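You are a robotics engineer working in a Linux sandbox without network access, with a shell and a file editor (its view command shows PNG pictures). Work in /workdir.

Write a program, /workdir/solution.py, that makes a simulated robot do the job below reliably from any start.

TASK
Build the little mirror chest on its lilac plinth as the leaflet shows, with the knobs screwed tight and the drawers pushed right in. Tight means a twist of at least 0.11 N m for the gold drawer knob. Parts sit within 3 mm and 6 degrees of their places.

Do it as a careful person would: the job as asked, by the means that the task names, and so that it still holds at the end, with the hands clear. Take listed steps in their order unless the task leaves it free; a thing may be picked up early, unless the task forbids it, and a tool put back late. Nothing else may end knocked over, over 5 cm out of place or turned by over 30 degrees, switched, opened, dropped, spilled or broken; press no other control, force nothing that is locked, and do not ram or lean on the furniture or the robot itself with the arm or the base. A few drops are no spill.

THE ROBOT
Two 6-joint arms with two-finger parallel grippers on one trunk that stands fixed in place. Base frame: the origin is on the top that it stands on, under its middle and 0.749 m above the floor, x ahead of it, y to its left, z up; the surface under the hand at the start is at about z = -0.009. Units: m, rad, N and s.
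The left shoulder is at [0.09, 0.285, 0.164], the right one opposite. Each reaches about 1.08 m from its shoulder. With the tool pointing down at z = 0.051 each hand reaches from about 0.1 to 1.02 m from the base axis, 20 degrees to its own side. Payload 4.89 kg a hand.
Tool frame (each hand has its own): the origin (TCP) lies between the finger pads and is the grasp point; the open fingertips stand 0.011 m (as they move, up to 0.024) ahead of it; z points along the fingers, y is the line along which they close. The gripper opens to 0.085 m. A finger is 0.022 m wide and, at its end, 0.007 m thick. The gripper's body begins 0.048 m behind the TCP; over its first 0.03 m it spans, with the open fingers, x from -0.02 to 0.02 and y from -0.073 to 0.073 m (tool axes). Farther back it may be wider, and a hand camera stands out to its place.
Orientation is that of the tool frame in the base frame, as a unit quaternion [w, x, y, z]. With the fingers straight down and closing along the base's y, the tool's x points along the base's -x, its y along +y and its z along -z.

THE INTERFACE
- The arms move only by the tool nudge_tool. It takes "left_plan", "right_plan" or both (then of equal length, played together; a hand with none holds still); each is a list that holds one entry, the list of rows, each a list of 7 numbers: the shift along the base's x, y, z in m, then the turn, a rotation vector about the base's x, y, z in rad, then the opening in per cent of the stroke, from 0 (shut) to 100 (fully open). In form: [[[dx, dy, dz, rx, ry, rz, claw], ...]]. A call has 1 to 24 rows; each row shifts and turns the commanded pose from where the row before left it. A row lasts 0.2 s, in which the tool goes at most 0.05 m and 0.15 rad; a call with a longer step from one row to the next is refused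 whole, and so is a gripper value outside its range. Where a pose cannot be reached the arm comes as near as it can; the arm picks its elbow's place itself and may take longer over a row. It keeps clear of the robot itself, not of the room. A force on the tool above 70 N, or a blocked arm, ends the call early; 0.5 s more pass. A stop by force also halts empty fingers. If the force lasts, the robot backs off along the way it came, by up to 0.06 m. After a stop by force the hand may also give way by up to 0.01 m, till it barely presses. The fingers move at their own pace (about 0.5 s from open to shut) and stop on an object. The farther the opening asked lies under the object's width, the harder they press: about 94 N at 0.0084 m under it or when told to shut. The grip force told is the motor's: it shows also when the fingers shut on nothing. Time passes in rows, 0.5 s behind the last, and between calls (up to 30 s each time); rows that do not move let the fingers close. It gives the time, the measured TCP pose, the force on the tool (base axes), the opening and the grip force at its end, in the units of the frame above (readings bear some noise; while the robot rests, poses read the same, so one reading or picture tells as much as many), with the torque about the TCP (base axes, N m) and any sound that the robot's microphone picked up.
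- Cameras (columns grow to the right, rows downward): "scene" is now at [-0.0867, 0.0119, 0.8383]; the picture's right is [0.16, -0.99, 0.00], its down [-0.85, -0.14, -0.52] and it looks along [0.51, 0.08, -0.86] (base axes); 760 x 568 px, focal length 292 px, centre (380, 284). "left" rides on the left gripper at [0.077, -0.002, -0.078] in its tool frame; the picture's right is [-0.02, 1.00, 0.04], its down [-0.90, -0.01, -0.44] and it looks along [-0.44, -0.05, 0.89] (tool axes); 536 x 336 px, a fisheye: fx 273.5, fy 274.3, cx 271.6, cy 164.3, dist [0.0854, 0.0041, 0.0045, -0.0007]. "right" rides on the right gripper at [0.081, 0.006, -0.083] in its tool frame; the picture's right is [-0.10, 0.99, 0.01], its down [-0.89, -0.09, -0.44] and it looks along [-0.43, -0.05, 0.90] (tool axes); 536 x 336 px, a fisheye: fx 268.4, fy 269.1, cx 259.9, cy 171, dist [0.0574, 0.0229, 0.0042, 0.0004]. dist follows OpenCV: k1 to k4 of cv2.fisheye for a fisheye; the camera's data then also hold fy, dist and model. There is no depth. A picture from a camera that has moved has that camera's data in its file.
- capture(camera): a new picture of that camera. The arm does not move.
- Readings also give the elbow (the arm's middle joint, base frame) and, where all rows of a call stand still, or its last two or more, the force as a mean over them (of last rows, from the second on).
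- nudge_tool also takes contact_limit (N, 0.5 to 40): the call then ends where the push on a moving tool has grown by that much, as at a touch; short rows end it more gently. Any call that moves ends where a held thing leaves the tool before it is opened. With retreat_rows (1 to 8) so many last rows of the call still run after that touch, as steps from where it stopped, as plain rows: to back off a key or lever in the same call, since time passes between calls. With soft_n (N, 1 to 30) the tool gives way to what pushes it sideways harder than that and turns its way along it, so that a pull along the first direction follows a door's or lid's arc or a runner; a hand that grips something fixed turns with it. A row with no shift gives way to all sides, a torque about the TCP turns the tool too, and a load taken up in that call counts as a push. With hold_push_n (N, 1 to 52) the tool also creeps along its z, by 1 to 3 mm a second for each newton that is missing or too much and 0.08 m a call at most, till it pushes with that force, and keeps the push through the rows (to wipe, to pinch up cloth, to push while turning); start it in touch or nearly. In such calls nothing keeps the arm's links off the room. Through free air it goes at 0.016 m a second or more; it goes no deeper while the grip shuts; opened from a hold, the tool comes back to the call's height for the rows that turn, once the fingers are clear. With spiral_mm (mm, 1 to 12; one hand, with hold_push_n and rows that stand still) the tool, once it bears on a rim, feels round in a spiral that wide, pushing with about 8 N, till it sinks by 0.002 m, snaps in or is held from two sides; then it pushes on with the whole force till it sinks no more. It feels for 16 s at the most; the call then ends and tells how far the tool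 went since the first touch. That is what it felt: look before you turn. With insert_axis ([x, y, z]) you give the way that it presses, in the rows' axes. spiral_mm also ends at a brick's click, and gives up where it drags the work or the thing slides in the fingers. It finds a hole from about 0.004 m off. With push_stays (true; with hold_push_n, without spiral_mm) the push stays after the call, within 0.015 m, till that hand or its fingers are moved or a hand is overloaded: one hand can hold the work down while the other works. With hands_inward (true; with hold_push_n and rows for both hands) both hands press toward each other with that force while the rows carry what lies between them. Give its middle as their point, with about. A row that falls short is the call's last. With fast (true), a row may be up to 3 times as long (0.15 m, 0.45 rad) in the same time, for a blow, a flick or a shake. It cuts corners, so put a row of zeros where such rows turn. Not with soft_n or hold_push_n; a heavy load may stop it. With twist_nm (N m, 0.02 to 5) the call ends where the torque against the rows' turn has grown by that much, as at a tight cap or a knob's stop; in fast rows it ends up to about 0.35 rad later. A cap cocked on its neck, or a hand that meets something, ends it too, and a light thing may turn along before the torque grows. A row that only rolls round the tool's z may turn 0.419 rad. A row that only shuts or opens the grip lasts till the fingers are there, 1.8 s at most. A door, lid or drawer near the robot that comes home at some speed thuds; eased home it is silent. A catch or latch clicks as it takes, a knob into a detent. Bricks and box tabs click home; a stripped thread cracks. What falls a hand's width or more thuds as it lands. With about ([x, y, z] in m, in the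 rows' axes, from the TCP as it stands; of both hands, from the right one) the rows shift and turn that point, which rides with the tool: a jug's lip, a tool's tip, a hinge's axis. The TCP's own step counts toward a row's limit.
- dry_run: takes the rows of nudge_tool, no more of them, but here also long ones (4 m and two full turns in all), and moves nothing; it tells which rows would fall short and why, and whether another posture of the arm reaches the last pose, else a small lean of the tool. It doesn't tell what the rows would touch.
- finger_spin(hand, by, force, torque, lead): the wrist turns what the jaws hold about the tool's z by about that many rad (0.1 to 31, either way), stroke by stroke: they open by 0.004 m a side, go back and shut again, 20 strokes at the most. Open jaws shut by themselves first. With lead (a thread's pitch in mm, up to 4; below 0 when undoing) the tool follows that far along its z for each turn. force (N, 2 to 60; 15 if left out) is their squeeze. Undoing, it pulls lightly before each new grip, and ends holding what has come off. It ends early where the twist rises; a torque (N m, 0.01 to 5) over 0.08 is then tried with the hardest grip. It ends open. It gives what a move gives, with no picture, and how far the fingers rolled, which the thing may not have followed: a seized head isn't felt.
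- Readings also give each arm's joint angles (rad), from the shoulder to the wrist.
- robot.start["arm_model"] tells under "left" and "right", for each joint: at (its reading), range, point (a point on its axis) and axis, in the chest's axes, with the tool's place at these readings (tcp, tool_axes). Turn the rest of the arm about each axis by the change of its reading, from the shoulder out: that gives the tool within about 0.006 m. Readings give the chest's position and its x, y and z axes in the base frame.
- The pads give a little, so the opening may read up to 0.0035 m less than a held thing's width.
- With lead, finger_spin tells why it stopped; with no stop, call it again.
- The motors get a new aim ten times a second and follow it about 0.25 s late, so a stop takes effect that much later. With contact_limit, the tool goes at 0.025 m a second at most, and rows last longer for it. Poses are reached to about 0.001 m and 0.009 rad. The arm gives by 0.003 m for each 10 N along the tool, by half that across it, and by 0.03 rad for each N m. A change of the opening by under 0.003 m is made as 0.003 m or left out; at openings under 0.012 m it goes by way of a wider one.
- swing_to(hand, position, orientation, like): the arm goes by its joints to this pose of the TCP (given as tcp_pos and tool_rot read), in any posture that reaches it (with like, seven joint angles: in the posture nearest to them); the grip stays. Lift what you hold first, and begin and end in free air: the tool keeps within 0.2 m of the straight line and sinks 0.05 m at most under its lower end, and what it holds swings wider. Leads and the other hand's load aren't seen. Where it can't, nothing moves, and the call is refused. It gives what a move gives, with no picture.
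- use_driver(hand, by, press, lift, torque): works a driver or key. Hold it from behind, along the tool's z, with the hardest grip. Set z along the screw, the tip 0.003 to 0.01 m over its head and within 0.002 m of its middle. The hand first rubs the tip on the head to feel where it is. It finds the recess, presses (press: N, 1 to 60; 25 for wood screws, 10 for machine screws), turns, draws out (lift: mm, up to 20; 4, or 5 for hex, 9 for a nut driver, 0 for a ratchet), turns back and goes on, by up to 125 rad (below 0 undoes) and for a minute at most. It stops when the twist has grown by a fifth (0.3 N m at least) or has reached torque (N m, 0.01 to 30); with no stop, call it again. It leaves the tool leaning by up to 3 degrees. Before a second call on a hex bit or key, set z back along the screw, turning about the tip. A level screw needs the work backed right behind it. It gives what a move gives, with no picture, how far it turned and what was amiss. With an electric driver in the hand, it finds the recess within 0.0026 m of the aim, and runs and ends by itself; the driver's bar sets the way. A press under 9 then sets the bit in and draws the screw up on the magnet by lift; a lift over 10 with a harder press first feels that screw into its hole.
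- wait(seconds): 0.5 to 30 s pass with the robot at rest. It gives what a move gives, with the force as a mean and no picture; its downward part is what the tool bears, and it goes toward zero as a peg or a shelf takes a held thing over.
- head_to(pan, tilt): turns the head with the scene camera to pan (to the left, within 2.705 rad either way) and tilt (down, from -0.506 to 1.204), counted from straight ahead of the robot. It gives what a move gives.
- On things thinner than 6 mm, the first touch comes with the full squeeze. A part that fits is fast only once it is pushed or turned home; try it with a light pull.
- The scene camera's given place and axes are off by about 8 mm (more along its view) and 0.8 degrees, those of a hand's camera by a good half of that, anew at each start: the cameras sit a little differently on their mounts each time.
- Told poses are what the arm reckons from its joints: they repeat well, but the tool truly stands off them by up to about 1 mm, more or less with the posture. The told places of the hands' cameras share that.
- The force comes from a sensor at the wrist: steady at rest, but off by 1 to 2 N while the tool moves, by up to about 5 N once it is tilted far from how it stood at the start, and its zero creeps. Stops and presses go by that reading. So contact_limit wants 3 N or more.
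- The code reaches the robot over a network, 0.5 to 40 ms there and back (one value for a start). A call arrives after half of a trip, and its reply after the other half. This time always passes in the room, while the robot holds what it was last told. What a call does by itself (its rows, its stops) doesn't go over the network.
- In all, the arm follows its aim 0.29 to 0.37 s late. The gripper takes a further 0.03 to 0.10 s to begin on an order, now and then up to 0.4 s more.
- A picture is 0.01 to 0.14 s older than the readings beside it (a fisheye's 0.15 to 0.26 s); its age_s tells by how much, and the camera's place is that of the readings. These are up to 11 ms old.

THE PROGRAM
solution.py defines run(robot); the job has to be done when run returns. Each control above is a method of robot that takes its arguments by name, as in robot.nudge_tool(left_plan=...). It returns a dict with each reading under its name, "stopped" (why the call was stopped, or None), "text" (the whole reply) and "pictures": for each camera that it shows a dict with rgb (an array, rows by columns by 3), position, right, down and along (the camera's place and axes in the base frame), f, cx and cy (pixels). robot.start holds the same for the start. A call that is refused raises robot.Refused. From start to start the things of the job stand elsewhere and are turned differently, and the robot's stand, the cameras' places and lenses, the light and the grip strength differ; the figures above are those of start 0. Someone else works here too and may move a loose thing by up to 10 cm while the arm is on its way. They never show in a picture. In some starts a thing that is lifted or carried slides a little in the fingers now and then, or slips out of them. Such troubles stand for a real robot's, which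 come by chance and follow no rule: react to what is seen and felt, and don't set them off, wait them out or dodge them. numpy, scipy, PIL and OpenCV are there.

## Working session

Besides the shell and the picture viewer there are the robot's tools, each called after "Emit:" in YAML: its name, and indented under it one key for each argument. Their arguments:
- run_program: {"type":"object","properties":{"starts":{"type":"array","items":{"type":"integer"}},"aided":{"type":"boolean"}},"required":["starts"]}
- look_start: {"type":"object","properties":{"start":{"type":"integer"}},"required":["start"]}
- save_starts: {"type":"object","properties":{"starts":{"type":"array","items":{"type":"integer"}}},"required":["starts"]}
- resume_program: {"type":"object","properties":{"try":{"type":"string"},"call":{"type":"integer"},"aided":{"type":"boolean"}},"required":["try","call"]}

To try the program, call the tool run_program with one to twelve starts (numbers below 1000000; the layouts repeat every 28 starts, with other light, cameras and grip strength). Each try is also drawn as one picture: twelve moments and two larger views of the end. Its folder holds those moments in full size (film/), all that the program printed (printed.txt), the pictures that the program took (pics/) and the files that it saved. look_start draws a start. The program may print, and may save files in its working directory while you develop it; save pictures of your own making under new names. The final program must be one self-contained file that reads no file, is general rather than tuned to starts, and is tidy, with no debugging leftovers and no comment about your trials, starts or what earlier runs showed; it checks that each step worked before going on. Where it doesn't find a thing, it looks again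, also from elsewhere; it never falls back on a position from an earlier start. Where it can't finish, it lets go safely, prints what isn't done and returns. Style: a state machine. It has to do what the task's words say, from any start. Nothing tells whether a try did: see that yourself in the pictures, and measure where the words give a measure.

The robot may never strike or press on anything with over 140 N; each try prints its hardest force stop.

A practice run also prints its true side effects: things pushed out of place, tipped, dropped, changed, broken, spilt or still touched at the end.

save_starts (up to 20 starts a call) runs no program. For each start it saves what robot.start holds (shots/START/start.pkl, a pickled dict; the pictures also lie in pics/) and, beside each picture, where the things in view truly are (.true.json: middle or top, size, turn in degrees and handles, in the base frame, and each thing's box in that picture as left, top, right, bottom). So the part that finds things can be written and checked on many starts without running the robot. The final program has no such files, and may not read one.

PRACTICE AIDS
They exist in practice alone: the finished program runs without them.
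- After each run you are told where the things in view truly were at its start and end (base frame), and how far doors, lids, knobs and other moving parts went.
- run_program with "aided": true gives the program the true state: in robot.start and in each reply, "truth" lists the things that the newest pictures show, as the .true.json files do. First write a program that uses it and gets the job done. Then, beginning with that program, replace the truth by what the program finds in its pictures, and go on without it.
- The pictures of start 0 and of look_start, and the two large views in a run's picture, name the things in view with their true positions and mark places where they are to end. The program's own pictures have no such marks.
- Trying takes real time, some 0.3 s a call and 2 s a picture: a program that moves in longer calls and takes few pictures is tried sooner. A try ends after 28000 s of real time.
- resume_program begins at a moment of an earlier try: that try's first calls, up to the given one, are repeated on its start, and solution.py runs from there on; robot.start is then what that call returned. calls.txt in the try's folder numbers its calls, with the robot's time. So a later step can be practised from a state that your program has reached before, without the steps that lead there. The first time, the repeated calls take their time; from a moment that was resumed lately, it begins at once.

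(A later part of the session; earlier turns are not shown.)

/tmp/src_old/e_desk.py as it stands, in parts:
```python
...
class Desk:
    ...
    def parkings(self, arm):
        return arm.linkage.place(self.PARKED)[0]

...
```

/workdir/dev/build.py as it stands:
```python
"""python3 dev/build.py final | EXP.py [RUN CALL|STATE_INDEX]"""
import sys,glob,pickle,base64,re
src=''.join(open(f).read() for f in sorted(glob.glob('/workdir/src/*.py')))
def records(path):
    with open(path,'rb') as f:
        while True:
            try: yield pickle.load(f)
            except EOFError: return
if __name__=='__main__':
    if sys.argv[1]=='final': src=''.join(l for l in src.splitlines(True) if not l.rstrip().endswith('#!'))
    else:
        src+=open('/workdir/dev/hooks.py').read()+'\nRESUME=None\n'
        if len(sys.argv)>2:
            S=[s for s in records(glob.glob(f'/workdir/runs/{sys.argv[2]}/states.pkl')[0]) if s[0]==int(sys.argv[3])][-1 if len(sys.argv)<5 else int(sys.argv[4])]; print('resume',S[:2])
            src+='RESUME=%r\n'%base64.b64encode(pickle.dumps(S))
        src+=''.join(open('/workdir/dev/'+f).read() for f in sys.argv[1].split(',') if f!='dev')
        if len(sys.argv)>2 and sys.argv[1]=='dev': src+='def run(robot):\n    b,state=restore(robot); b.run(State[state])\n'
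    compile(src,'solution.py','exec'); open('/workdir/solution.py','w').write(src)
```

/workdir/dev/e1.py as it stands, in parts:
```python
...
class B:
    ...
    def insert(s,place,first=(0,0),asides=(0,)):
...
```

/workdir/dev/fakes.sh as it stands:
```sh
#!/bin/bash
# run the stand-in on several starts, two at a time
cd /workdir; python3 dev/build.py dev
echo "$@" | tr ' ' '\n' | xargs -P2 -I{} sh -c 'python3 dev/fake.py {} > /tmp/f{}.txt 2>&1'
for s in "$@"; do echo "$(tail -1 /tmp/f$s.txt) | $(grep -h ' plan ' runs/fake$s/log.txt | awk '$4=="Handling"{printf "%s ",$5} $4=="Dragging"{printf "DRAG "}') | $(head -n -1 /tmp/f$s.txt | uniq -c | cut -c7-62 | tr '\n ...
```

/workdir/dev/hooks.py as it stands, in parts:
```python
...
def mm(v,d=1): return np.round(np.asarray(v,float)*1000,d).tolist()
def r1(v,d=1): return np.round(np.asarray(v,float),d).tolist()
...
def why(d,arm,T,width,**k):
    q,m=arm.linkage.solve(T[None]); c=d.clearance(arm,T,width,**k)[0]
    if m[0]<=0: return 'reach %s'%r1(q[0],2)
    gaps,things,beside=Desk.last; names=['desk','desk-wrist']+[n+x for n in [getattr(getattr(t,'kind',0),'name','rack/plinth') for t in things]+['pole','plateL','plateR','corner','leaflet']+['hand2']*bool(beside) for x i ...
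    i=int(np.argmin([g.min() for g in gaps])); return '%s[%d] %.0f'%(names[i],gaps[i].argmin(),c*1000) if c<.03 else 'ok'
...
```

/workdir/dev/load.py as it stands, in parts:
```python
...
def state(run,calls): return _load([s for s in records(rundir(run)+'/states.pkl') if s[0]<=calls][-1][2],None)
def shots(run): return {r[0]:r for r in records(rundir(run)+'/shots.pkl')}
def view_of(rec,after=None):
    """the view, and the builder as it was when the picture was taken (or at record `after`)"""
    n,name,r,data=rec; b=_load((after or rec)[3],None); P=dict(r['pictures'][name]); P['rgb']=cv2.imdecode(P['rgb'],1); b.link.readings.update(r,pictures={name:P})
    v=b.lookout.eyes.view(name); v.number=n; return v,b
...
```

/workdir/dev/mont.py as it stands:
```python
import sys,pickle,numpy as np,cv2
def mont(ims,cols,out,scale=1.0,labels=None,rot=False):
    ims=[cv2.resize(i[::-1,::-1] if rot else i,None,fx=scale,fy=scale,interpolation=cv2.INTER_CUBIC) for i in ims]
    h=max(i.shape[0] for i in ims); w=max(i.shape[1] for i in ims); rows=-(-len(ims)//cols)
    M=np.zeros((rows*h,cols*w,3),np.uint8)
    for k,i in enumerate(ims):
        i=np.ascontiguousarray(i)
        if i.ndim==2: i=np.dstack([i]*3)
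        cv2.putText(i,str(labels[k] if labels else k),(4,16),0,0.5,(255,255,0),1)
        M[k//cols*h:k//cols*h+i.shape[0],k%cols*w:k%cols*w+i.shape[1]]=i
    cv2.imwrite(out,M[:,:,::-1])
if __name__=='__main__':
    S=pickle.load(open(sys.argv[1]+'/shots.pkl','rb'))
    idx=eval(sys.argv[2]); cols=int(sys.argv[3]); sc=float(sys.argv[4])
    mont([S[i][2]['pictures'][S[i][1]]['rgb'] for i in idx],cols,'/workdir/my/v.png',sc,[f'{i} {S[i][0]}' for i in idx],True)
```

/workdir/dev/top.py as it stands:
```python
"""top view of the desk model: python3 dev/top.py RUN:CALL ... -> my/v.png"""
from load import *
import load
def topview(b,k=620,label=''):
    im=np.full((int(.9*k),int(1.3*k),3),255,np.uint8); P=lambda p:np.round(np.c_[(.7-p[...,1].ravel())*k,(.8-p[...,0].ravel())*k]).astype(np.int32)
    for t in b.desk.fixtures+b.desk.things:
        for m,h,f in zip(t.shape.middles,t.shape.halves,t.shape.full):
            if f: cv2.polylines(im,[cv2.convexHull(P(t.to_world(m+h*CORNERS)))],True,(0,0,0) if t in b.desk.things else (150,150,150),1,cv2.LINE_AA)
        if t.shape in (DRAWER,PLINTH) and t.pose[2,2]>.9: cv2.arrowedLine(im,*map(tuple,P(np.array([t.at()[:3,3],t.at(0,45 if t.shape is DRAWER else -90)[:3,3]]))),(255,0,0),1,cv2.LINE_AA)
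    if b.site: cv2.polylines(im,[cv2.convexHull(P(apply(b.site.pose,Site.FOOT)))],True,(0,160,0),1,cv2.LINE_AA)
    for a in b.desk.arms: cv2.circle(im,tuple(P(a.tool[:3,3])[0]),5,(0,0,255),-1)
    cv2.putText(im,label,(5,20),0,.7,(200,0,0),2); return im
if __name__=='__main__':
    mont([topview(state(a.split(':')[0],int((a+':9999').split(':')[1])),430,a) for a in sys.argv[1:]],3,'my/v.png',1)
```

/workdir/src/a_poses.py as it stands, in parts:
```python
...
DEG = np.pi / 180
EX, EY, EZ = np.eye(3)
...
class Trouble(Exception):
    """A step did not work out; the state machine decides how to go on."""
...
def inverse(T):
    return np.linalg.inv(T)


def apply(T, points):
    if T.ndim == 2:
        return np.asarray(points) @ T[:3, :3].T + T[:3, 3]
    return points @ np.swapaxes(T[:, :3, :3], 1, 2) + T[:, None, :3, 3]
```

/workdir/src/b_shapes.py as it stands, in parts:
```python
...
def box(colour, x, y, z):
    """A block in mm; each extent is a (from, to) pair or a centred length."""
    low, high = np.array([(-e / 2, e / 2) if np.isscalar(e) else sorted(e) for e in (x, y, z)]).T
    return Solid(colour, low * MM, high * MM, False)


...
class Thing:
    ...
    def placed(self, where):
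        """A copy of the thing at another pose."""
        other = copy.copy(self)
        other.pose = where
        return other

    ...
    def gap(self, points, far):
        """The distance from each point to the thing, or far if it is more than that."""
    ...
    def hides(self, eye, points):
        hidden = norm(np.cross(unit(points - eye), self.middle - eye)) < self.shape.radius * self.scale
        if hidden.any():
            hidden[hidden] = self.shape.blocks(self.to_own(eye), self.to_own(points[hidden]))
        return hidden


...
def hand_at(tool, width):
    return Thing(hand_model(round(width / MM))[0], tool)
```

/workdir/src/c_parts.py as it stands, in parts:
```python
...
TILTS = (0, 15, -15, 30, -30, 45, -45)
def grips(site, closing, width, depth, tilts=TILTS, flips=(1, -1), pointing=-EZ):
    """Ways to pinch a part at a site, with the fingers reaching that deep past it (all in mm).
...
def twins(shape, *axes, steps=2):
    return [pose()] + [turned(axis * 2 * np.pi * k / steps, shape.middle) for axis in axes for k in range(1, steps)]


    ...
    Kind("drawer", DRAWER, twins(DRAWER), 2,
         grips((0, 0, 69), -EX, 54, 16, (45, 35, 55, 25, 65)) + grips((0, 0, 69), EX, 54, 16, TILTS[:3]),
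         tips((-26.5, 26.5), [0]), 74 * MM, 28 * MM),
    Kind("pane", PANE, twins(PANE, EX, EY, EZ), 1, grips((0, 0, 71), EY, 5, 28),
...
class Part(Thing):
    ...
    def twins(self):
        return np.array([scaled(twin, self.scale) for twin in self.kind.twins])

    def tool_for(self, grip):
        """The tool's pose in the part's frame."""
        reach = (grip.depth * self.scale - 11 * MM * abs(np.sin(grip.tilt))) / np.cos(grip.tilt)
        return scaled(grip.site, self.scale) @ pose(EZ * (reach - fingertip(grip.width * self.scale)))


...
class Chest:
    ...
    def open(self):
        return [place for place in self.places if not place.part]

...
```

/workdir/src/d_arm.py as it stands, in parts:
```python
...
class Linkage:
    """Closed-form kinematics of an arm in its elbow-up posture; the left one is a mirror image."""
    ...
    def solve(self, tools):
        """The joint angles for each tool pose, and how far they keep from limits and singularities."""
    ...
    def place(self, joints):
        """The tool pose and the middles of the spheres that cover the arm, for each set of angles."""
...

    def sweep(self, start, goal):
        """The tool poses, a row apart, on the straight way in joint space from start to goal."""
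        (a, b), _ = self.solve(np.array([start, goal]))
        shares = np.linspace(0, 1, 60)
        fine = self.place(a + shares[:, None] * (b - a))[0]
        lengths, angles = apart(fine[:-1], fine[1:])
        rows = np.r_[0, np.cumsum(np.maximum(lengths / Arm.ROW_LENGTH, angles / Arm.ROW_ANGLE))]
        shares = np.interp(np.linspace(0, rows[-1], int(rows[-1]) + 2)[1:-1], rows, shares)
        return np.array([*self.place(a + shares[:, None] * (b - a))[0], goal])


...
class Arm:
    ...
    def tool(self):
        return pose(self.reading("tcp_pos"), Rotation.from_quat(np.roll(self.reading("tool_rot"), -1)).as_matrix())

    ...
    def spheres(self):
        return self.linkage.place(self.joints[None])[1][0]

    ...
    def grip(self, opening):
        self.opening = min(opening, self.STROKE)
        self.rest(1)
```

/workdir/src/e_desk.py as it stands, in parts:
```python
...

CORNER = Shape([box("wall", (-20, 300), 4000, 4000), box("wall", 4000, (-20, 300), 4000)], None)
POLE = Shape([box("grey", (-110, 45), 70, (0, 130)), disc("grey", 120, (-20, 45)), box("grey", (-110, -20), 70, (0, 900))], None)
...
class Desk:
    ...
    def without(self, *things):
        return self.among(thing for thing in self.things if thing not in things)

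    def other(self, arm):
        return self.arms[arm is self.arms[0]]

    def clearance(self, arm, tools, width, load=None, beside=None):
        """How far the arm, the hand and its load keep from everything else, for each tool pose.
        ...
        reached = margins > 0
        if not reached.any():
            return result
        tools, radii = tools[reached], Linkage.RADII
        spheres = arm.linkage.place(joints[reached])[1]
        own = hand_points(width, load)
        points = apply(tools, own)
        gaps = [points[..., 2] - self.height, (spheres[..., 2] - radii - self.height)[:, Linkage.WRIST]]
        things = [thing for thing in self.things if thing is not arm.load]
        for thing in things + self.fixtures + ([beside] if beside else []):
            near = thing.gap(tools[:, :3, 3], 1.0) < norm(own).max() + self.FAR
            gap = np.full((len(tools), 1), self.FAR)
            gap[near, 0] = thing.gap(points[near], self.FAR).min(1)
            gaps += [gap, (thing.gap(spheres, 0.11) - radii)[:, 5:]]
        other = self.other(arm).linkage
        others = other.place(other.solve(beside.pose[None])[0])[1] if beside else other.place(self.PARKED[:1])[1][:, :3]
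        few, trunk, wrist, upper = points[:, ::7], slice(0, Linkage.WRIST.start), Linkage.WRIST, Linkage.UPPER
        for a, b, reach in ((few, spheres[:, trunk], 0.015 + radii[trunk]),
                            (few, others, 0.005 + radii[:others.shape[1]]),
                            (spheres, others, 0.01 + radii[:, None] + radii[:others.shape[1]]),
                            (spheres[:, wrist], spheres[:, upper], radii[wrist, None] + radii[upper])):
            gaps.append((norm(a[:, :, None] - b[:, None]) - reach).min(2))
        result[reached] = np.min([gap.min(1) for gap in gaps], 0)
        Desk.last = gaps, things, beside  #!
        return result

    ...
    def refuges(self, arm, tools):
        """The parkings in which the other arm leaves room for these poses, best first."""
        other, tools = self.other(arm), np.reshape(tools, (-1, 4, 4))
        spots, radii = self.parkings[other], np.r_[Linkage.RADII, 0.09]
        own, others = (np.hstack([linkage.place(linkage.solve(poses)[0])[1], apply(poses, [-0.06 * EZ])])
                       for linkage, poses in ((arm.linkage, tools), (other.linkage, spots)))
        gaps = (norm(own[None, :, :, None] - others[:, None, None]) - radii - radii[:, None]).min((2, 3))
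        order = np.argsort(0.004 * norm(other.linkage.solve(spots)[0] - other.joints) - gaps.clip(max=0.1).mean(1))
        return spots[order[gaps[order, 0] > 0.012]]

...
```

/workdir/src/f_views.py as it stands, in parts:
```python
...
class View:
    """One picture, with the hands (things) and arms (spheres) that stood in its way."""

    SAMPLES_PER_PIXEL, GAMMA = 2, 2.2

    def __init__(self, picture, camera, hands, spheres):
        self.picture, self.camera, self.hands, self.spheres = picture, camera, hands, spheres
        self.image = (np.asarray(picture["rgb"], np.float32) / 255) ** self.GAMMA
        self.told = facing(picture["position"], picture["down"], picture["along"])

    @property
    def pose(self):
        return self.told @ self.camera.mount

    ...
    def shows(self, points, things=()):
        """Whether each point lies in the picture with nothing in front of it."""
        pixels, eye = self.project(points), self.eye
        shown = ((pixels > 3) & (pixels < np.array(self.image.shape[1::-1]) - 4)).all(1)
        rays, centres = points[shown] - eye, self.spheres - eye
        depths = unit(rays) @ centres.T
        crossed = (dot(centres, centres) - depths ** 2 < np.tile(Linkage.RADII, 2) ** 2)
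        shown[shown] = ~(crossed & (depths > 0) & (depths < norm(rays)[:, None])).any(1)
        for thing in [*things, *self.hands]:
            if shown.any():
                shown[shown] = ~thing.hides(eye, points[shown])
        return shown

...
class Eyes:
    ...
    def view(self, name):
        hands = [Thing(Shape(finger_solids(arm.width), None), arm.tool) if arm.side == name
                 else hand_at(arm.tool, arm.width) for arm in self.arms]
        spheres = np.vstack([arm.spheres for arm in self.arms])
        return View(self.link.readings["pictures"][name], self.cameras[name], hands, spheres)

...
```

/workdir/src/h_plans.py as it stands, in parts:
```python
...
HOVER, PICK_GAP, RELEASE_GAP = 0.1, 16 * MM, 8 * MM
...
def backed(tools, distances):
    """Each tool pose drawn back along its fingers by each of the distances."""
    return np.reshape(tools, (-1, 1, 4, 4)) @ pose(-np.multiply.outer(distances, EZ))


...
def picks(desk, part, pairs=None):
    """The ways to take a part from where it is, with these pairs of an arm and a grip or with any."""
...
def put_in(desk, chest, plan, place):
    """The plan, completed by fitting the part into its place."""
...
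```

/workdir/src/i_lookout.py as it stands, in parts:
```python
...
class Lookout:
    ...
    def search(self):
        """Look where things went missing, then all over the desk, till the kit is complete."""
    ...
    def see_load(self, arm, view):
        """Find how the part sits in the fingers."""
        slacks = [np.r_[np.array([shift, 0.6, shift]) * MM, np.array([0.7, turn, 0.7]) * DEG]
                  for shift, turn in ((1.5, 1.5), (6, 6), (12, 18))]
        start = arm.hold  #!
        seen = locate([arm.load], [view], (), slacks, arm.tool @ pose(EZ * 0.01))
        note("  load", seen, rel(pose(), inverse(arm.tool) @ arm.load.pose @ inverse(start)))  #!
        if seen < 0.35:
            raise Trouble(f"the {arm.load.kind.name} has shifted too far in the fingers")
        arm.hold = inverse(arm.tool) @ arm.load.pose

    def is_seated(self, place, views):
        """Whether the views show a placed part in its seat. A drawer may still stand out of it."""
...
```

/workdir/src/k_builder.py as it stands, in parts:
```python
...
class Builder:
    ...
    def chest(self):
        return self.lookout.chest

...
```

View /workdir/my/v.png

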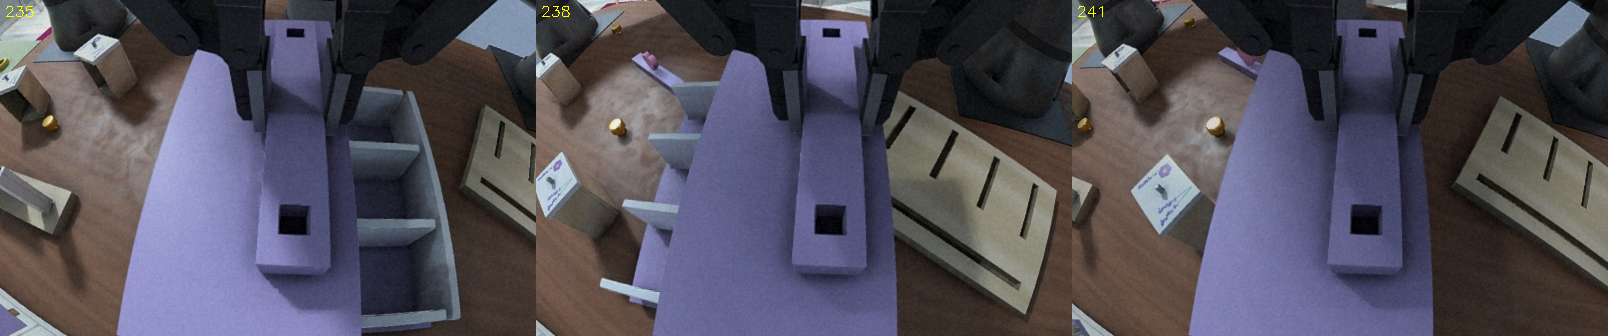

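```bash
cd /workdir && cat > /tmp/a.py <<'E'
import sys; sys.path.insert(0,'/workdir/dev')
from load import *
S=shots('023_start23')
v,b=view_of(S[290]); d=b.desk; L,R=d.arms
print('L',mm(L.tool[:3,3]),'R',mm(R.tool[:3,3]),r1(R.tool[:3,2],2),r1(R.joints,2))
print(why(d,R,R.tool,R.width,beside=L.hand), L.load in d.things, mm(L.load.middle))
print(mm(L.load.gap(R.spheres,.3)-Linkage.RADII,0))
b=state('023_start23',286); d=b.desk; L,R=d.arms
print('R from',mm(R.tool[:3,3]),r1(R.joints,2))
def follow(path):
    for T in path: print(mm(T[:3,3],0),r1(R.linkage.solve(T[None])[0][0],2),why(d,R,T,R.width,beside=L.hand))
    raise SystemExit
R.follow=follow
b.lookout.search()
E
python3 /tmp/a.py | tail -50;  python3 dev/load.py 023_start23 "[286,290,293,297]" 2 1
```

```text
L [333.8, 117.7, 651.8] R [294.5, 179.9, 199.2] [-0.21, -0.26, -0.94] [0.98, 0.57, 1.16, 1.38, 1.54, 0.12]
ok True [325.8, 100.9, 631.4]
[225.0, 225.0, 225.0, 230.0, 230.0, 245.0, 245.0, 245.0, 245.0, 245.0, 245.0, 245.0, 235.0, 235.0, 235.0, 244.0, 208.0, 174.0, 144.0, 121.0, 106.0, 103.0, 110.0, 107.0, 104.0, 95.0, 117.0, 145.0, 162.0, 181.0, 201.0, 221.0]
R from [58.9, -126.8, 586.1] [1.1, -0.35, 1.19, 0.89, 1.57, -0.0]Traceback (most recent call last):
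  File "sol", line 567, in call
AttributeError: 'NoneType' object has no attribute 'nudge_tool'

During handling of the above exception, another exception occurred:

Traceback (most recent call last):
  File "/tmp/a.py", line 14, in <module>
    b.lookout.search()
    ~~~~~~~~~~~~~~~~^^
  File "sol", line 1655, in search
  File "sol", line 1599, in look_down
  File "sol", line 1589, in look_at
  File "sol", line 1577, in look_from
  File "sol", line 817, in reach
  File "sol", line 831, in withdraw
  File "sol", line 645, in follow
  File "sol", line 629, in play
  File "sol", line 2372, in _counted
  File "sol", line 568, in call
AttributeError: 'NoneType' object has no attribute 'Refused'
```

View /workdir/my/v.png

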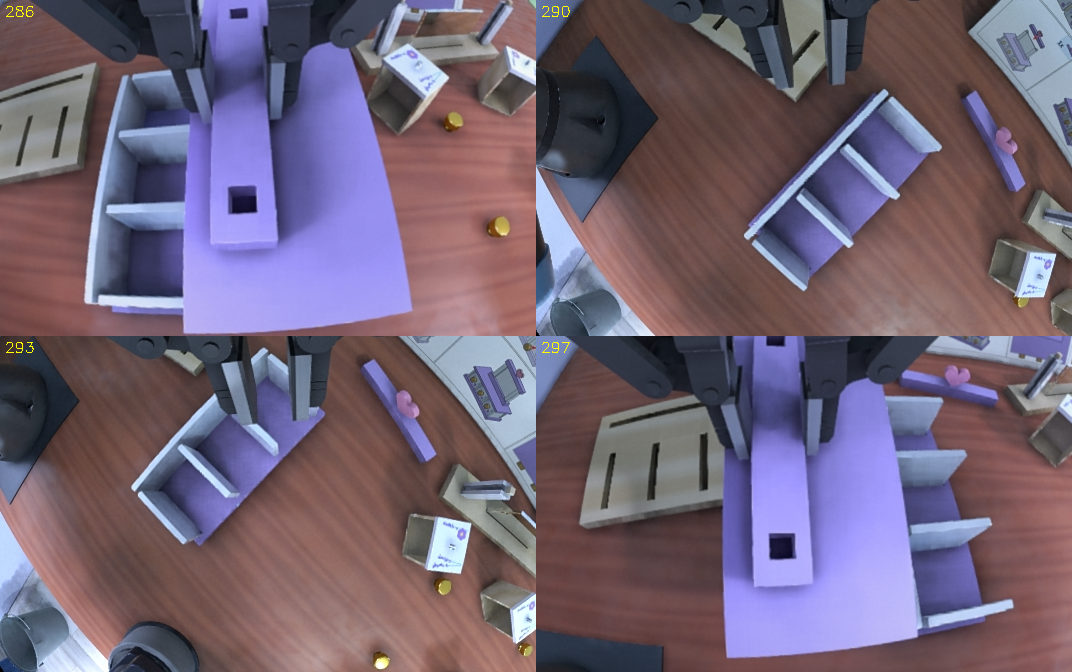

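```bash
cd /workdir && cat > /tmp/ed.py <<'E'
import re
def sub(f,a,b,n=1):
    p='/workdir/'+(f if '/' in f else 'src/'+f); s=open(p).read(); assert s.count(a)>=1 and (n is None or s.count(a)==n),(f,a,s.count(a)); open(p,'w').write(s.replace(a,b))
E
cp /tmp/ed.py dev/ed.py; cat > /tmp/a.py <<'E'
import sys; sys.path.insert(0,'/workdir/dev')
from ed import sub
sub('e_desk.py','''        things = [thing for thing in self.things if thing is not arm.load]
        for thing in things + self.fixtures + ([beside] if beside else []):
''','''        other = self.other(arm)
        things = self.without(arm.load, other.load).things + self.fixtures
        if beside:
            things += [beside, other.load.placed(beside.pose @ other.hold)] if other.load else [beside]
        for thing in things:
''')
sub('e_desk.py','''        other = self.other(arm).linkage
        others = other.place(other.solve(beside.pose[None])[0])[1] if beside else other.place(self.PARKED[:1])[1][:, :3]
''','''        others = other.linkage.spheres(beside.pose) if beside else other.spheres[None, :3]
''')
sub('e_desk.py','''        own, others = (np.hstack([linkage.place(linkage.solve(poses)[0])[1], apply(poses, [-0.06 * EZ])])''','''        own, others = (np.hstack([linkage.spheres(poses), apply(poses, [-0.06 * EZ])])''')
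sub('d_arm.py','''    def sweep(self, start, goal):''','''    def spheres(self, tools):
        return self.place(self.solve(np.reshape(tools, (-1, 4, 4)))[0])[1]

    def sweep(self, start, goal):''')
sub('dev/hooks.py',"""[getattr(getattr(t,'kind',0),'name','rack/plinth') for t in things]+['pole','plateL','plateR','corner','leaflet']+['hand2']*bool(beside)""","""[['pole','plateL','plateR','corner','leaflet'][d.fixtures.index(t)] if t in d.fixtures else 'hand2' if t is beside else getattr(getattr(t,'kind',0),'name','rack/plinth') for t in things]""")
sub('f_views.py','''    """One picture, with the hands (things) and arms (spheres) that stood in its way."""
''','''    """One picture, with the hands (things), arms (spheres) and held part that stood in its way."""
''')
sub('f_views.py','''        self.picture, self.camera, self.hands, self.spheres = picture, camera, hands, spheres
''','''        self.picture, self.camera, self.hands, self.spheres, self.held = picture, camera, hands, spheres, {}
''')
sub('f_views.py','''                shown[shown] = ~thing.hides(eye, points[shown])''','''                shown[shown] = ~self.held.get(thing, thing).hides(eye, points[shown])''')
sub('i_lookout.py','''        arm.hold = inverse(arm.tool) @ arm.load.pose
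''','''        arm.hold = inverse(arm.tool) @ arm.load.pose
        view.held = {arm.load: copy.copy(arm.load)}
''')
E
python3 /tmp/a.py; grep -h " load " runs/02[23]_*/log.txt | awk '{print $4}' | sort -n | uniq -c | awk '{printf "%s:%s ",$2,$1}'; python3 dev/top.py fake22 fake12 fake39
```

```text
0.36:1 0.38:1 0.39:1 0.49:2 0.54:1 0.56:1 0.58:2 0.6:3 0.61:1 0.62:2 0.63:3 0.64:1 0.65:1 0.66:2 0.68:2 0.69:2 0.71:1 0.72:3 0.74:7 0.75:4 0.76:7 0.77:5 0.78:3 0.79:5 0.8:5 0.81:4 0.82:2 0.83:1 0.84:2 0.85:4 0.86:4 0.87:7 0.88:9 0.89:8 0.9:11 0.91:8 0.92:19 0.93:5 0.94:8 0.95:2 0.96:1 
```

View /workdir/my/v.png

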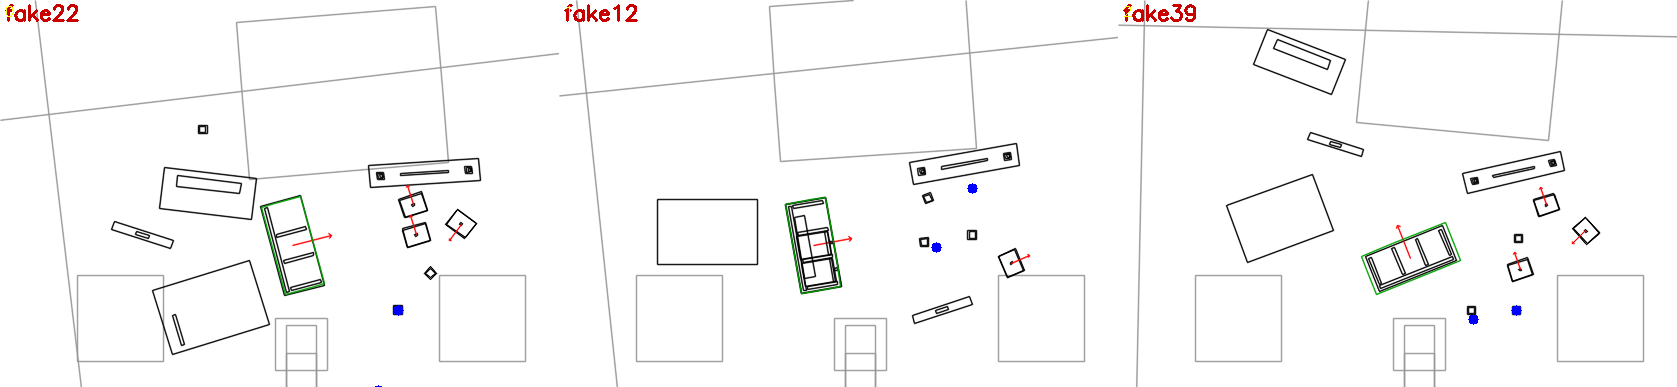

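```bash
cd /workdir && cat > dev/whynot.py <<'E'
"""python3 dev/whynot.py RUN[:CALL] KIND"""
import sys; sys.path.insert(0,'/workdir/dev')
from load import *
a=sys.argv[1]; b=state(a.split(':')[0],int((a+':9999').split(':')[1])); d=b.desk
for part in [p for p in b.lookout.loose if p.kind.name==sys.argv[2]][:1]:
    print(mm(part.middle,0))
    for arm in d.arms:
        for g in part.kind.grips[:int(sys.argv[3]) if len(sys.argv)>3 else 8]:
            T=part.pose@part.twins@part.tool_for(g); T=T[T[:,2,2]<-.3][:1 if part.kind.name!='x' else 9]
            for t in T:
                W=[why(d,arm,w,g.width*part.scale+PICK_GAP) for w in backed(t,(0,.03,HOVER))[0]]
                print(arm.side,round(g.tilt/DEG),r1(t[:3,0]),W[0],'|',W[2],'| ref',[len(d.refuges(arm,w)) for w in backed(t,(0,HOVER))[0]])
    P=list(picks(d,part)); print([(p.arm.side,round(p.grip.tilt/DEG),round(p.cost,1),round(min(put_in(d,b.chest,p,pl).cost for pl in b.chest.open if pl.kind is part.kind),1)) for p in P])
E
python3 dev/whynot.py fake22 "short wall" 10; python3 dev/whynot.py fake12 drawer 16 ; python3 dev/whynot.py fake39 top 10
```

```text
[34.0, 285.0, 28.0]
left 0 [-1.0, -0.3, 0.0] reach [0.41, -1.66, 2.78, 1.12, 1.57, 0.71] | reach [0.41, -1.44, 2.55, 1.11, 1.57, 0.71] | ref [13, 13]
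left 0 [1.0, 0.3, 0.0] reach [0.41, -1.66, 2.78, 1.12, 1.57, -2.43] | reach [0.41, -1.44, 2.55, 1.11, 1.57, -2.43] | ref [13, 13]
left 15 [-0.9, -0.3, 0.3] reach [-0.28, -1.74, 2.71, 0.7, 1.57, 0.02] | reach [-0.49, -1.5, 2.48, 0.73, 1.62, -0.19] | ref [13, 13]
left 15 [0.9, 0.3, -0.3] reach [-0.28, -1.74, 2.71, 0.7, 1.57, -3.12] | reach [-0.49, -1.5, 2.48, 0.73, 1.62, 2.95] | ref [13, 13]
left -15 [-0.9, -0.3, -0.3] reach [1.21, -1.05, 2.85, 1.81, 1.83, 1.5] | corner-arm[5] -202 | ref [13, 13]
left -15 [0.9, 0.3, 0.3] reach [1.21, -1.05, 2.85, 1.81, 1.83, -1.64] | corner-arm[5] -202 | ref [13, 13]
left 30 [-0.8, -0.3, 0.5] reach [-0.73, -1.71, 2.72, 0.53, 1.78, -0.38] | reach [-0.43, -1.13, 2.56, 0.9, 1.63, -0.11] | ref [13, 13]
left 30 [0.8, 0.3, -0.5] reach [-0.73, -1.71, 2.72, 0.53, 1.78, 2.76] | reach [-0.43, -1.13, 2.56, 0.9, 1.63, 3.03] | ref [13, 13]
left -30 [-0.8, -0.3, -0.5] corner-arm[7] -213 | corner-arm[7] -225 | ref [13, 13]
left -30 [0.8, 0.3, 0.5] corner-arm[7] -213 | corner-arm[7] -225 | ref [13, 13]
right 0 [-1.0, -0.3, 0.0] hand-other[27] -3 | hand-other[27] 5 | ref [0, 0]
right 0 [1.0, 0.3, 0.0] hand-other[59] -1 | hand-other[60] 10 | ref [0, 0]
right 15 [-0.9, -0.3, 0.3] hand-other[27] -10 | hand-other[27] -15 | ref [0, 0]
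right 15 [0.9, 0.3, -0.3] hand-other[59] -13 | hand-other[60] -8 | ref [0, 0]
right -15 [-0.9, -0.3, -0.3] hand-other[27] 5 | ok | ref [0, 0]
right -15 [0.9, 0.3, 0.3] short wall[0] 8 | ok | ref [0, 0]
right 30 [-0.8, -0.3, 0.5] arm-other[31] -15 | hand-other[48] -20 | ref [0, 0]
right 30 [0.8, 0.3, -0.5] hand-other[59] -17 | hand-other[18] -19 | ref [0, 0]
right -30 [-0.8, -0.3, -0.5] short wall[0] 8 | pole-arm[15] -9 | ref [0, 0]
right -30 [0.8, 0.3, 0.5] short wall[0] 8 | pole-arm[15] -9 | ref [0, 0]
[]
[189.0, -351.0, 34.0]
left 45 [-0.3, 0.7, 0.7] reach [1.22, 1.4, 0.0, 0.62, 1.53, 0.04] | reach [1.22, 1.34, 0.0, 0.56, 1.54, 0.03] | ref [0, 7]
left 45 [0.3, -0.7, -0.7] reach [1.22, 1.4, 0.0, 0.62, 1.53, -3.11] | reach [1.22, 1.34, 0.0, 0.56, 1.54, -3.11] | ref [0, 7]
left 35 [-0.3, 0.8, 0.6] reach [1.22, 1.38, 0.0, 0.77, 1.54, 0.04] | reach [1.22, 1.3, 0.0, 0.69, 1.54, 0.04] | ref [0, 0]
left 35 [0.3, -0.8, -0.6] reach [1.22, 1.38, 0.0, 0.77, 1.54, -3.1] | reach [1.22, 1.3, 0.0, 0.69, 1.54, -3.1] | ref [0, 0]
left 55 [-0.2, 0.5, 0.8] reach [1.22, 1.44, 0.0, 0.48, 1.53, 0.03] | reach [1.22, 1.39, 0.0, 0.43, 1.53, 0.03] | ref [0, 7]
left 55 [0.2, -0.5, -0.8] reach [1.22, 1.44, 0.0, 0.48, 1.53, -3.11] | reach [1.22, 1.39, 0.0, 0.43, 1.53, -3.12] | ref [0, 7]
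left 25 [-0.4, 0.8, 0.4] reach [1.23, 1.17, 0.39, 1.13, 1.55, 0.05] | reach [1.22, 1.27, 0.0, 0.83, 1.55, 0.05] | ref [0, 0]
left 25 [0.4, -0.8, -0.4] reach [1.23, 1.17, 0.39, 1.13, 1.55, -3.09] | reach [1.22, 1.27, 0.0, 0.83, 1.55, -3.09] | ref [0, 0]
left 65 [-0.2, 0.4, 0.9] reach [1.22, 1.47, 0.0, 0.34, 1.53, 0.02] | reach [1.21, 1.44, 0.0, 0.31, 1.53, 0.02] | ref [0, 7]
left 65 [0.2, -0.4, -0.9] reach [1.22, 1.47, 0.0, 0.34, 1.53, -3.12] | reach [1.21, 1.44, 0.0, 0.31, 1.53, -3.12] | ref [0, 7]
left 0 [0.4, -0.9, 0.0] reach [1.23, 0.81, 1.15, 1.96, 1.57, -3.08] | reach [1.23, 0.73, 1.02, 1.75, 1.57, -3.08] | ref [0, 0]
left 0 [-0.4, 0.9, 0.0] hand-other[15] -4 | hand-other[44] 12 | ref [0, 0]
left 15 [0.4, -0.9, 0.3] reach [1.24, 0.71, 1.42, 2.39, 1.59, -3.07] | reach [1.24, 0.55, 1.41, 2.23, 1.59, -3.07] | ref [0, 0]
left 15 [-0.4, 0.9, -0.3] hand-other[15] -1 | hand-other[24] 19 | ref [0, 0]
left -15 [0.4, -0.9, -0.3] reach [1.23, 0.98, 0.78, 1.5, 1.56, -3.09] | reach [1.23, 1.09, 0.32, 1.14, 1.56, -3.09] | ref [0, 0]
left -15 [-0.4, 0.9, 0.3] hand-other[51] -4 | reach [1.23, 1.09, 0.32, 1.14, 1.56, 0.05] | ref [0, 0]
right 45 [-0.3, 0.7, 0.7] hand-self[74] -74 | hand-self[46] -19 | ref [5, 5]
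right 45 [0.3, -0.7, -0.7] reach [-1.1, -0.56, 2.71, 1.36, 1.52, -3.09] | reach [-1.12, -0.45, 2.45, 1.22, 1.54, -3.11] | ref [5, 5]
right 35 [-0.3, 0.8, 0.6] hand-self[74] -70 | hand-self[47] -32 | ref [5, 5]
right 35 [0.3, -0.8, -0.6] reach [-1.08, -0.82, 2.72, 1.3, 1.52, -3.07] | reach [-1.11, -0.68, 2.47, 1.18, 1.54, -3.09] | ref [5, 5]
right 55 [-0.2, 0.5, 0.8] hand-self[74] -63 | hand-self[46] -5 | ref [5, 5]
right 55 [0.2, -0.5, -0.8] reach [-1.11, -0.32, 2.68, 1.4, 1.52, -3.11] | reach [-1.13, -0.22, 2.43, 1.25, 1.54, -3.12] | ref [5, 5]
right 25 [-0.4, 0.8, 0.4] reach [-1.05, -1.07, 2.73, 1.23, 1.52, 0.1] | hand-self[60] -45 | ref [5, 5]
right 25 [0.4, -0.8, -0.4] reach [-1.05, -1.07, 2.73, 1.23, 1.52, -3.04] | reach [-1.09, -0.91, 2.49, 1.14, 1.54, -3.07] | ref [5, 5]
right 65 [-0.2, 0.4, 0.9] hand-self[78] -49 | hand-self[46] 8 | ref [5, 5]
right 65 [0.2, -0.4, -0.9] reach [-1.12, -0.09, 2.65, 1.43, 1.52, -3.12] | reach [-1.13, -0.0, 2.4, 1.26, 1.54, -3.13] | ref [5, 5]
right 0 [0.4, -0.9, 0.0] reach [-0.67, -1.45, 2.78, 1.33, 1.57, -2.64] | reach [-0.67, -1.3, 2.53, 1.22, 1.57, -2.64] | ref [5, 5]
right 0 [-0.4, 0.9, 0.0] reach [-0.67, -1.45, 2.78, 1.33, 1.57, 0.5] | reach [-0.67, -1.3, 2.53, 1.22, 1.57, 0.5] | ref [5, 5]
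right 15 [0.4, -0.9, 0.3] reach [-0.06, -1.19, 2.84, 1.77, 1.8, -2.05] | reach [0.17, -1.07, 2.57, 1.56, 1.83, -1.81] | ref [5, 5]
right 15 [-0.4, 0.9, -0.3] reach [-0.06, -1.19, 2.84, 1.77, 1.8, 1.1] | reach [0.17, -1.07, 2.57, 1.56, 1.83, 1.33] | ref [5, 5]
right -15 [0.4, -0.9, -0.3] reach [-0.99, -1.3, 2.74, 1.19, 1.52, -2.97] | reach [-1.04, -1.13, 2.49, 1.1, 1.54, -3.01] | ref [5, 5]
right -15 [-0.4, 0.9, 0.3] reach [-0.99, -1.3, 2.74, 1.19, 1.52, 0.17] | reach [-1.04, -1.13, 2.49, 1.1, 1.54, 0.13] | ref [5, 5]
[]
[657.0, 279.0, 4.0]
left 0 [0.4, 0.9, 0.0] corner[0] -7 | corner[0] -7 | ref [13, 13]
left 0 [-0.4, -0.9, 0.0] corner[0] -7 | corner[0] -7 | ref [13, 13]
left 15 [0.3, 0.9, 0.3] corner[0] 0 | corner[0] 9 | ref [13, 13]
left 15 [-0.3, -0.9, -0.3] corner[0] 0 | leaflet[0] -3 | ref [13, 13]
left -15 [0.3, 0.9, -0.3] corner-arm[22] -19 | corner-arm[22] -28 | ref [13, 13]
left -15 [-0.3, -0.9, 0.3] corner-arm[22] -19 | corner-arm[22] -28 | ref [13, 13]
left 30 [0.3, 0.8, 0.5] leaflet-arm[23] -18 | leaflet-arm[26] -10 | ref [13, 13]
left 30 [-0.3, -0.8, -0.5] leaflet-arm[23] -18 | leaflet[0] -26 | ref [13, 13]
left -30 [0.3, 0.8, -0.5] corner-arm[22] -41 | corner-arm[22] -58 | ref [13, 13]
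left -30 [-0.3, -0.8, 0.5] corner-arm[22] -41 | corner-arm[22] -58 | ref [13, 13]
right 0 [0.4, 0.9, 0.0] reach [0.7, 1.44, 0.0, 1.44, 1.57, 2.64] | reach [0.7, 1.33, 0.0, 1.33, 1.57, 2.64] | ref [7, 7]
right 0 [-0.4, -0.9, 0.0] reach [0.7, 1.44, 0.0, 1.44, 1.57, -0.5] | reach [0.7, 1.33, 0.0, 1.33, 1.57, -0.5] | ref [7, 7]
right 15 [0.3, 0.9, 0.3] leaflet-arm[18] -52 | leaflet-arm[18] 7 | ref [7, 7]
right 15 [-0.3, -0.9, -0.3] leaflet-arm[18] -52 | leaflet[0] -3 | ref [7, 7]
right -15 [0.3, 0.9, -0.3] reach [0.73, 1.43, 0.0, 1.2, 1.69, 2.68] | reach [0.74, 1.33, 0.0, 1.1, 1.69, 2.69] | ref [7, 7]
right -15 [-0.3, -0.9, 0.3] reach [0.73, 1.43, 0.0, 1.2, 1.69, -0.46] | reach [0.74, 1.33, 0.0, 1.1, 1.69, -0.45] | ref [7, 7]
right 30 [0.3, 0.8, 0.5] leaflet-arm[18] -59 | leaflet-arm[26] -10 | ref [7, 7]
right 30 [-0.3, -0.8, -0.5] leaflet-arm[18] -59 | leaflet[0] -26 | ref [7, 7]
right -30 [0.3, 0.8, -0.5] reach [0.76, 1.44, 0.0, 0.96, 1.79, 2.75] | reach [0.78, 1.37, 0.0, 0.88, 1.78, 2.77] | ref [7, 7]
right -30 [-0.3, -0.8, 0.5] reach [0.76, 1.44, 0.0, 0.96, 1.79, -0.39] | reach [0.78, 1.37, 0.0, 0.88, 1.78, -0.37] | ref [7, 7]
[]
```

```bash
cd /workdir && cat > /tmp/a.py <<'E'
import sys; sys.path.insert(0,'/workdir/dev')
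from ed import sub
sub('e_desk.py','''box("wall", (-20, 300), 4000, 4000), box("wall", 4000, (-20, 300), 4000)''','''box("wall", (-8, 300), 4000, 4000), box("wall", 4000, (-15, 300), 4000)''')
sub('e_desk.py','''radii - radii[:, None]).min((2, 3))''','''radii - radii[:, None])[..., 3:].min((2, 3))''')
sub('c_parts.py','''grips((0, 0, 69), EX, 54, 16, TILTS[:3]),''','''grips((0, 0, 69), EX, 54, 16, TILTS[:3])
         + grips((0, 0, 69), EY, 44, 12, TILTS[:3]),''')
sub('i_lookout.py','''        if seen < 0.35:
            raise Trouble(f"the {arm.load''','''        if seen < 0.42:
            raise Trouble(f"the {arm.load''')
E
python3 /tmp/a.py; dev/fakes.sh 22 12 39; ls shots | tr '\n' ' '; python3 -c "
import pickle;s=pickle.load(open('shots/39/start.pkl','rb'));print(s['arm_model']['left']['range'])"
```

```text
start 22 t 313 calls 196 pics 51 cpu 26 | drawer rail DRAG knob knob  | 9 CHOOSE: there is no way to fit the short wall;1 Not done: a short wall is not fitted; a top is not fit;
start 12 t 767 calls 502 pics 111 cpu 62 | DRAG drawer drawer  | 1 The chest is built.;
start 39 t 734 calls 490 pics 110 cpu 49 | knob DRAG  | 1 The chest is built.;
0 1 10 12 13 14 15 16 17 18 19 2 20 21 22 23 24 25 26 27 3 39 4 5 6 7 8 9 [[-2.96706, 2.96706], [-1.65806, 1.95477], [0.0, 0.0], [0.03491, 2.86234], [-1.15192, 4.76475], [-2.96706, 2.96706], [-3.05433, 3.05433]]
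```

```bash
cd /workdir && cat > /tmp/a.py <<'E'
import sys; sys.path.insert(0,'/workdir/dev')
from load import *
b=state('fake22',9999); d=b.desk; L,R=d.arms
part=[p for p in b.lookout.loose if p.kind.name=='short wall'][0]
print(r1(L.linkage.solve(d.parkings[L])[0][:,:3],2))
for g in part.kind.grips[:10]:
    t=part.pose@part.tool_for(g); w=g.width+PICK_GAP
    res=[]
    for pan in np.arange(-2.8,2.9,.2):
      best=(-9,)
      for lift,bend in ((-0.35, 1.2), (-0.35, 0.65), (0.05, 0.65),(.4,.65),(.4,1.2)):
        spot=L.linkage.place(np.array([[pan,lift,bend,lift+bend+.05,np.pi/2,0]]))[0][0]
        c0=d.clearance(L,spot,.085)[0]
        if c0>.01: best=max(best,(round(1000*d.clearance(R,backed(t,(0,.05,HOVER))[0],w,beside=hand_at(spot,.085)).min()),lift,bend,why(d,R,t,w,beside=hand_at(spot,.085))))
      if len(best)>1: res.append((best[0],round(pan,1),best[1:]))
    print(round(g.tilt/DEG),sorted(res)[-3:])
E
python3 /tmp/a.py; ls runs | grep start22
```

```text
[[0.0, -0.35, 1.2], [0.0, 0.05, 0.65], [0.5, 0.05, 0.65], [1.1, 0.05, 0.65]]
0 []
0 []
15 []
15 []
-15 []
-15 []
30 []
30 []
-30 [(-9, -0.4, (-0.35, 1.2, 'hand-other[1] -2'))]
-30 []
013_start22
```

View /workdir/shots/22/pics/000_scene.png

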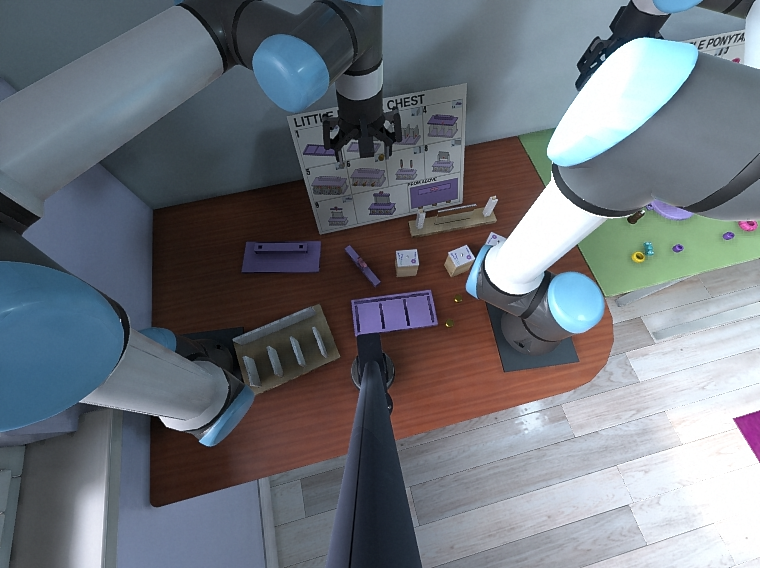

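```bash
cd /workdir && cat > /tmp/a.py <<'E'
import sys; sys.path.insert(0,'/workdir/dev')
from load import *
b=state('fake22',9999); d=b.desk; L,R=d.arms
part=[p for p in b.lookout.loose if p.kind.name=='short wall'][0]
print(mm(d.fixtures[3].pose[:3,3]),r1(d.fixtures[3].pose[:3,0],3))
for g in [part.kind.grips[k] for k in (1,5)]:
    t=part.pose@part.tool_for(g); w=g.width+PICK_GAP
    print(round(g.tilt/DEG))
    for pan in np.arange(-2.8,2.9,.4):
      best=(-9999,)
      for lift,bend in ((-0.35, 1.2), (-0.35, 0.65), (0.05, 0.65),(.4,.65),(.4,1.2),(-.7,.65),(-.7,1.2)):
        spot=L.linkage.place(np.array([[pan,lift,bend,lift+bend+.05,np.pi/2,0]]))[0][0]
        c0=d.clearance(L,spot,.085)[0]
        if c0>.005: best=max(best,(round(1000*d.clearance(R,backed(t,(0,.05,HOVER))[0],w,beside=hand_at(spot,.085)).min()),lift,bend,mm(c0),[why(d,R,u,w,beside=hand_at(spot,.085)) for u in backed(t,(0,HOVER))[0]]))
      print('  ',round(pan,1),best)
E
python3 /tmp/a.py
```

```text
[551.7, 609.6, -6.0] [0.993, 0.118, 0.0]
0
   -2.8 (-9999,)
   -2.4 (-90, -0.7, 0.65, 28.0, ['arm-other[27] -75', 'arm-other[27] -90'])
   -2.0 (-113, -0.7, 0.65, 30.0, ['arm-other[29] -113', 'arm-other[31] -103'])
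   -1.6 (-9999,)
   -1.2 (-9999,)
   -0.8 (-9999,)
   -0.4 (-96, -0.35, 1.2, 18.9, ['arm-other[27] -88', 'arm-other[29] -96'])
   -0.0 (-91, 0.05, 0.65, 30.0, ['arm-other[31] -91', 'arm-other[30] -84'])
   0.4 (-99, 0.05, 0.65, 30.0, ['arm-other[27] -95', 'arm-other[28] -99'])
   0.8 (-47, 0.05, 0.65, 30.0, ['hand-other[38] -44', 'arm-other[27] -47'])
   1.2 (-21, 0.05, 0.65, 19.6, ['hand-other[38] -21', 'hand-other[18] -12'])
   1.6 (-87, 0.4, 1.2, 15.5, ['arm-other[12] -84', 'arm-other[12] -80'])
   2.0 (-9999,)
   2.4 (-9999,)
   2.8 (-9999,)
-15
   -2.8 (-9999,)
   -2.4 (-44, -0.7, 0.65, 28.0, ['hand-other[89] -44', 'hand-other[89] -38'])
   -2.0 (-73, -0.7, 0.65, 30.0, ['hand-other[86] -69', 'arm-other[27] -73'])
   -1.6 (-9999,)
   -1.2 (-9999,)
   -0.8 (-9999,)
   -0.4 (-51, -0.35, 1.2, 18.9, ['hand-other[89] -51', 'hand-other[89] -43'])
   -0.0 (-61, 0.05, 0.65, 30.0, ['hand-other[86] -61', 'hand-other[87] -45'])
   0.4 (-95, 0.05, 0.65, 30.0, ['arm-other[31] -95', 'arm-other[31] -67'])
   0.8 (-66, 0.05, 0.65, 30.0, ['arm-other[28] -65', 'arm-other[30] -66'])
   1.2 (-21, 0.05, 0.65, 19.6, ['hand-other[59] -21', 'arm-other[28] -19'])
   1.6 (-96, 0.4, 1.2, 15.5, ['arm-other[14] -77', 'arm-other[11] -96'])
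   2.0 (-9999,)
   2.4 (-9999,)
   2.8 (-9999,)
```

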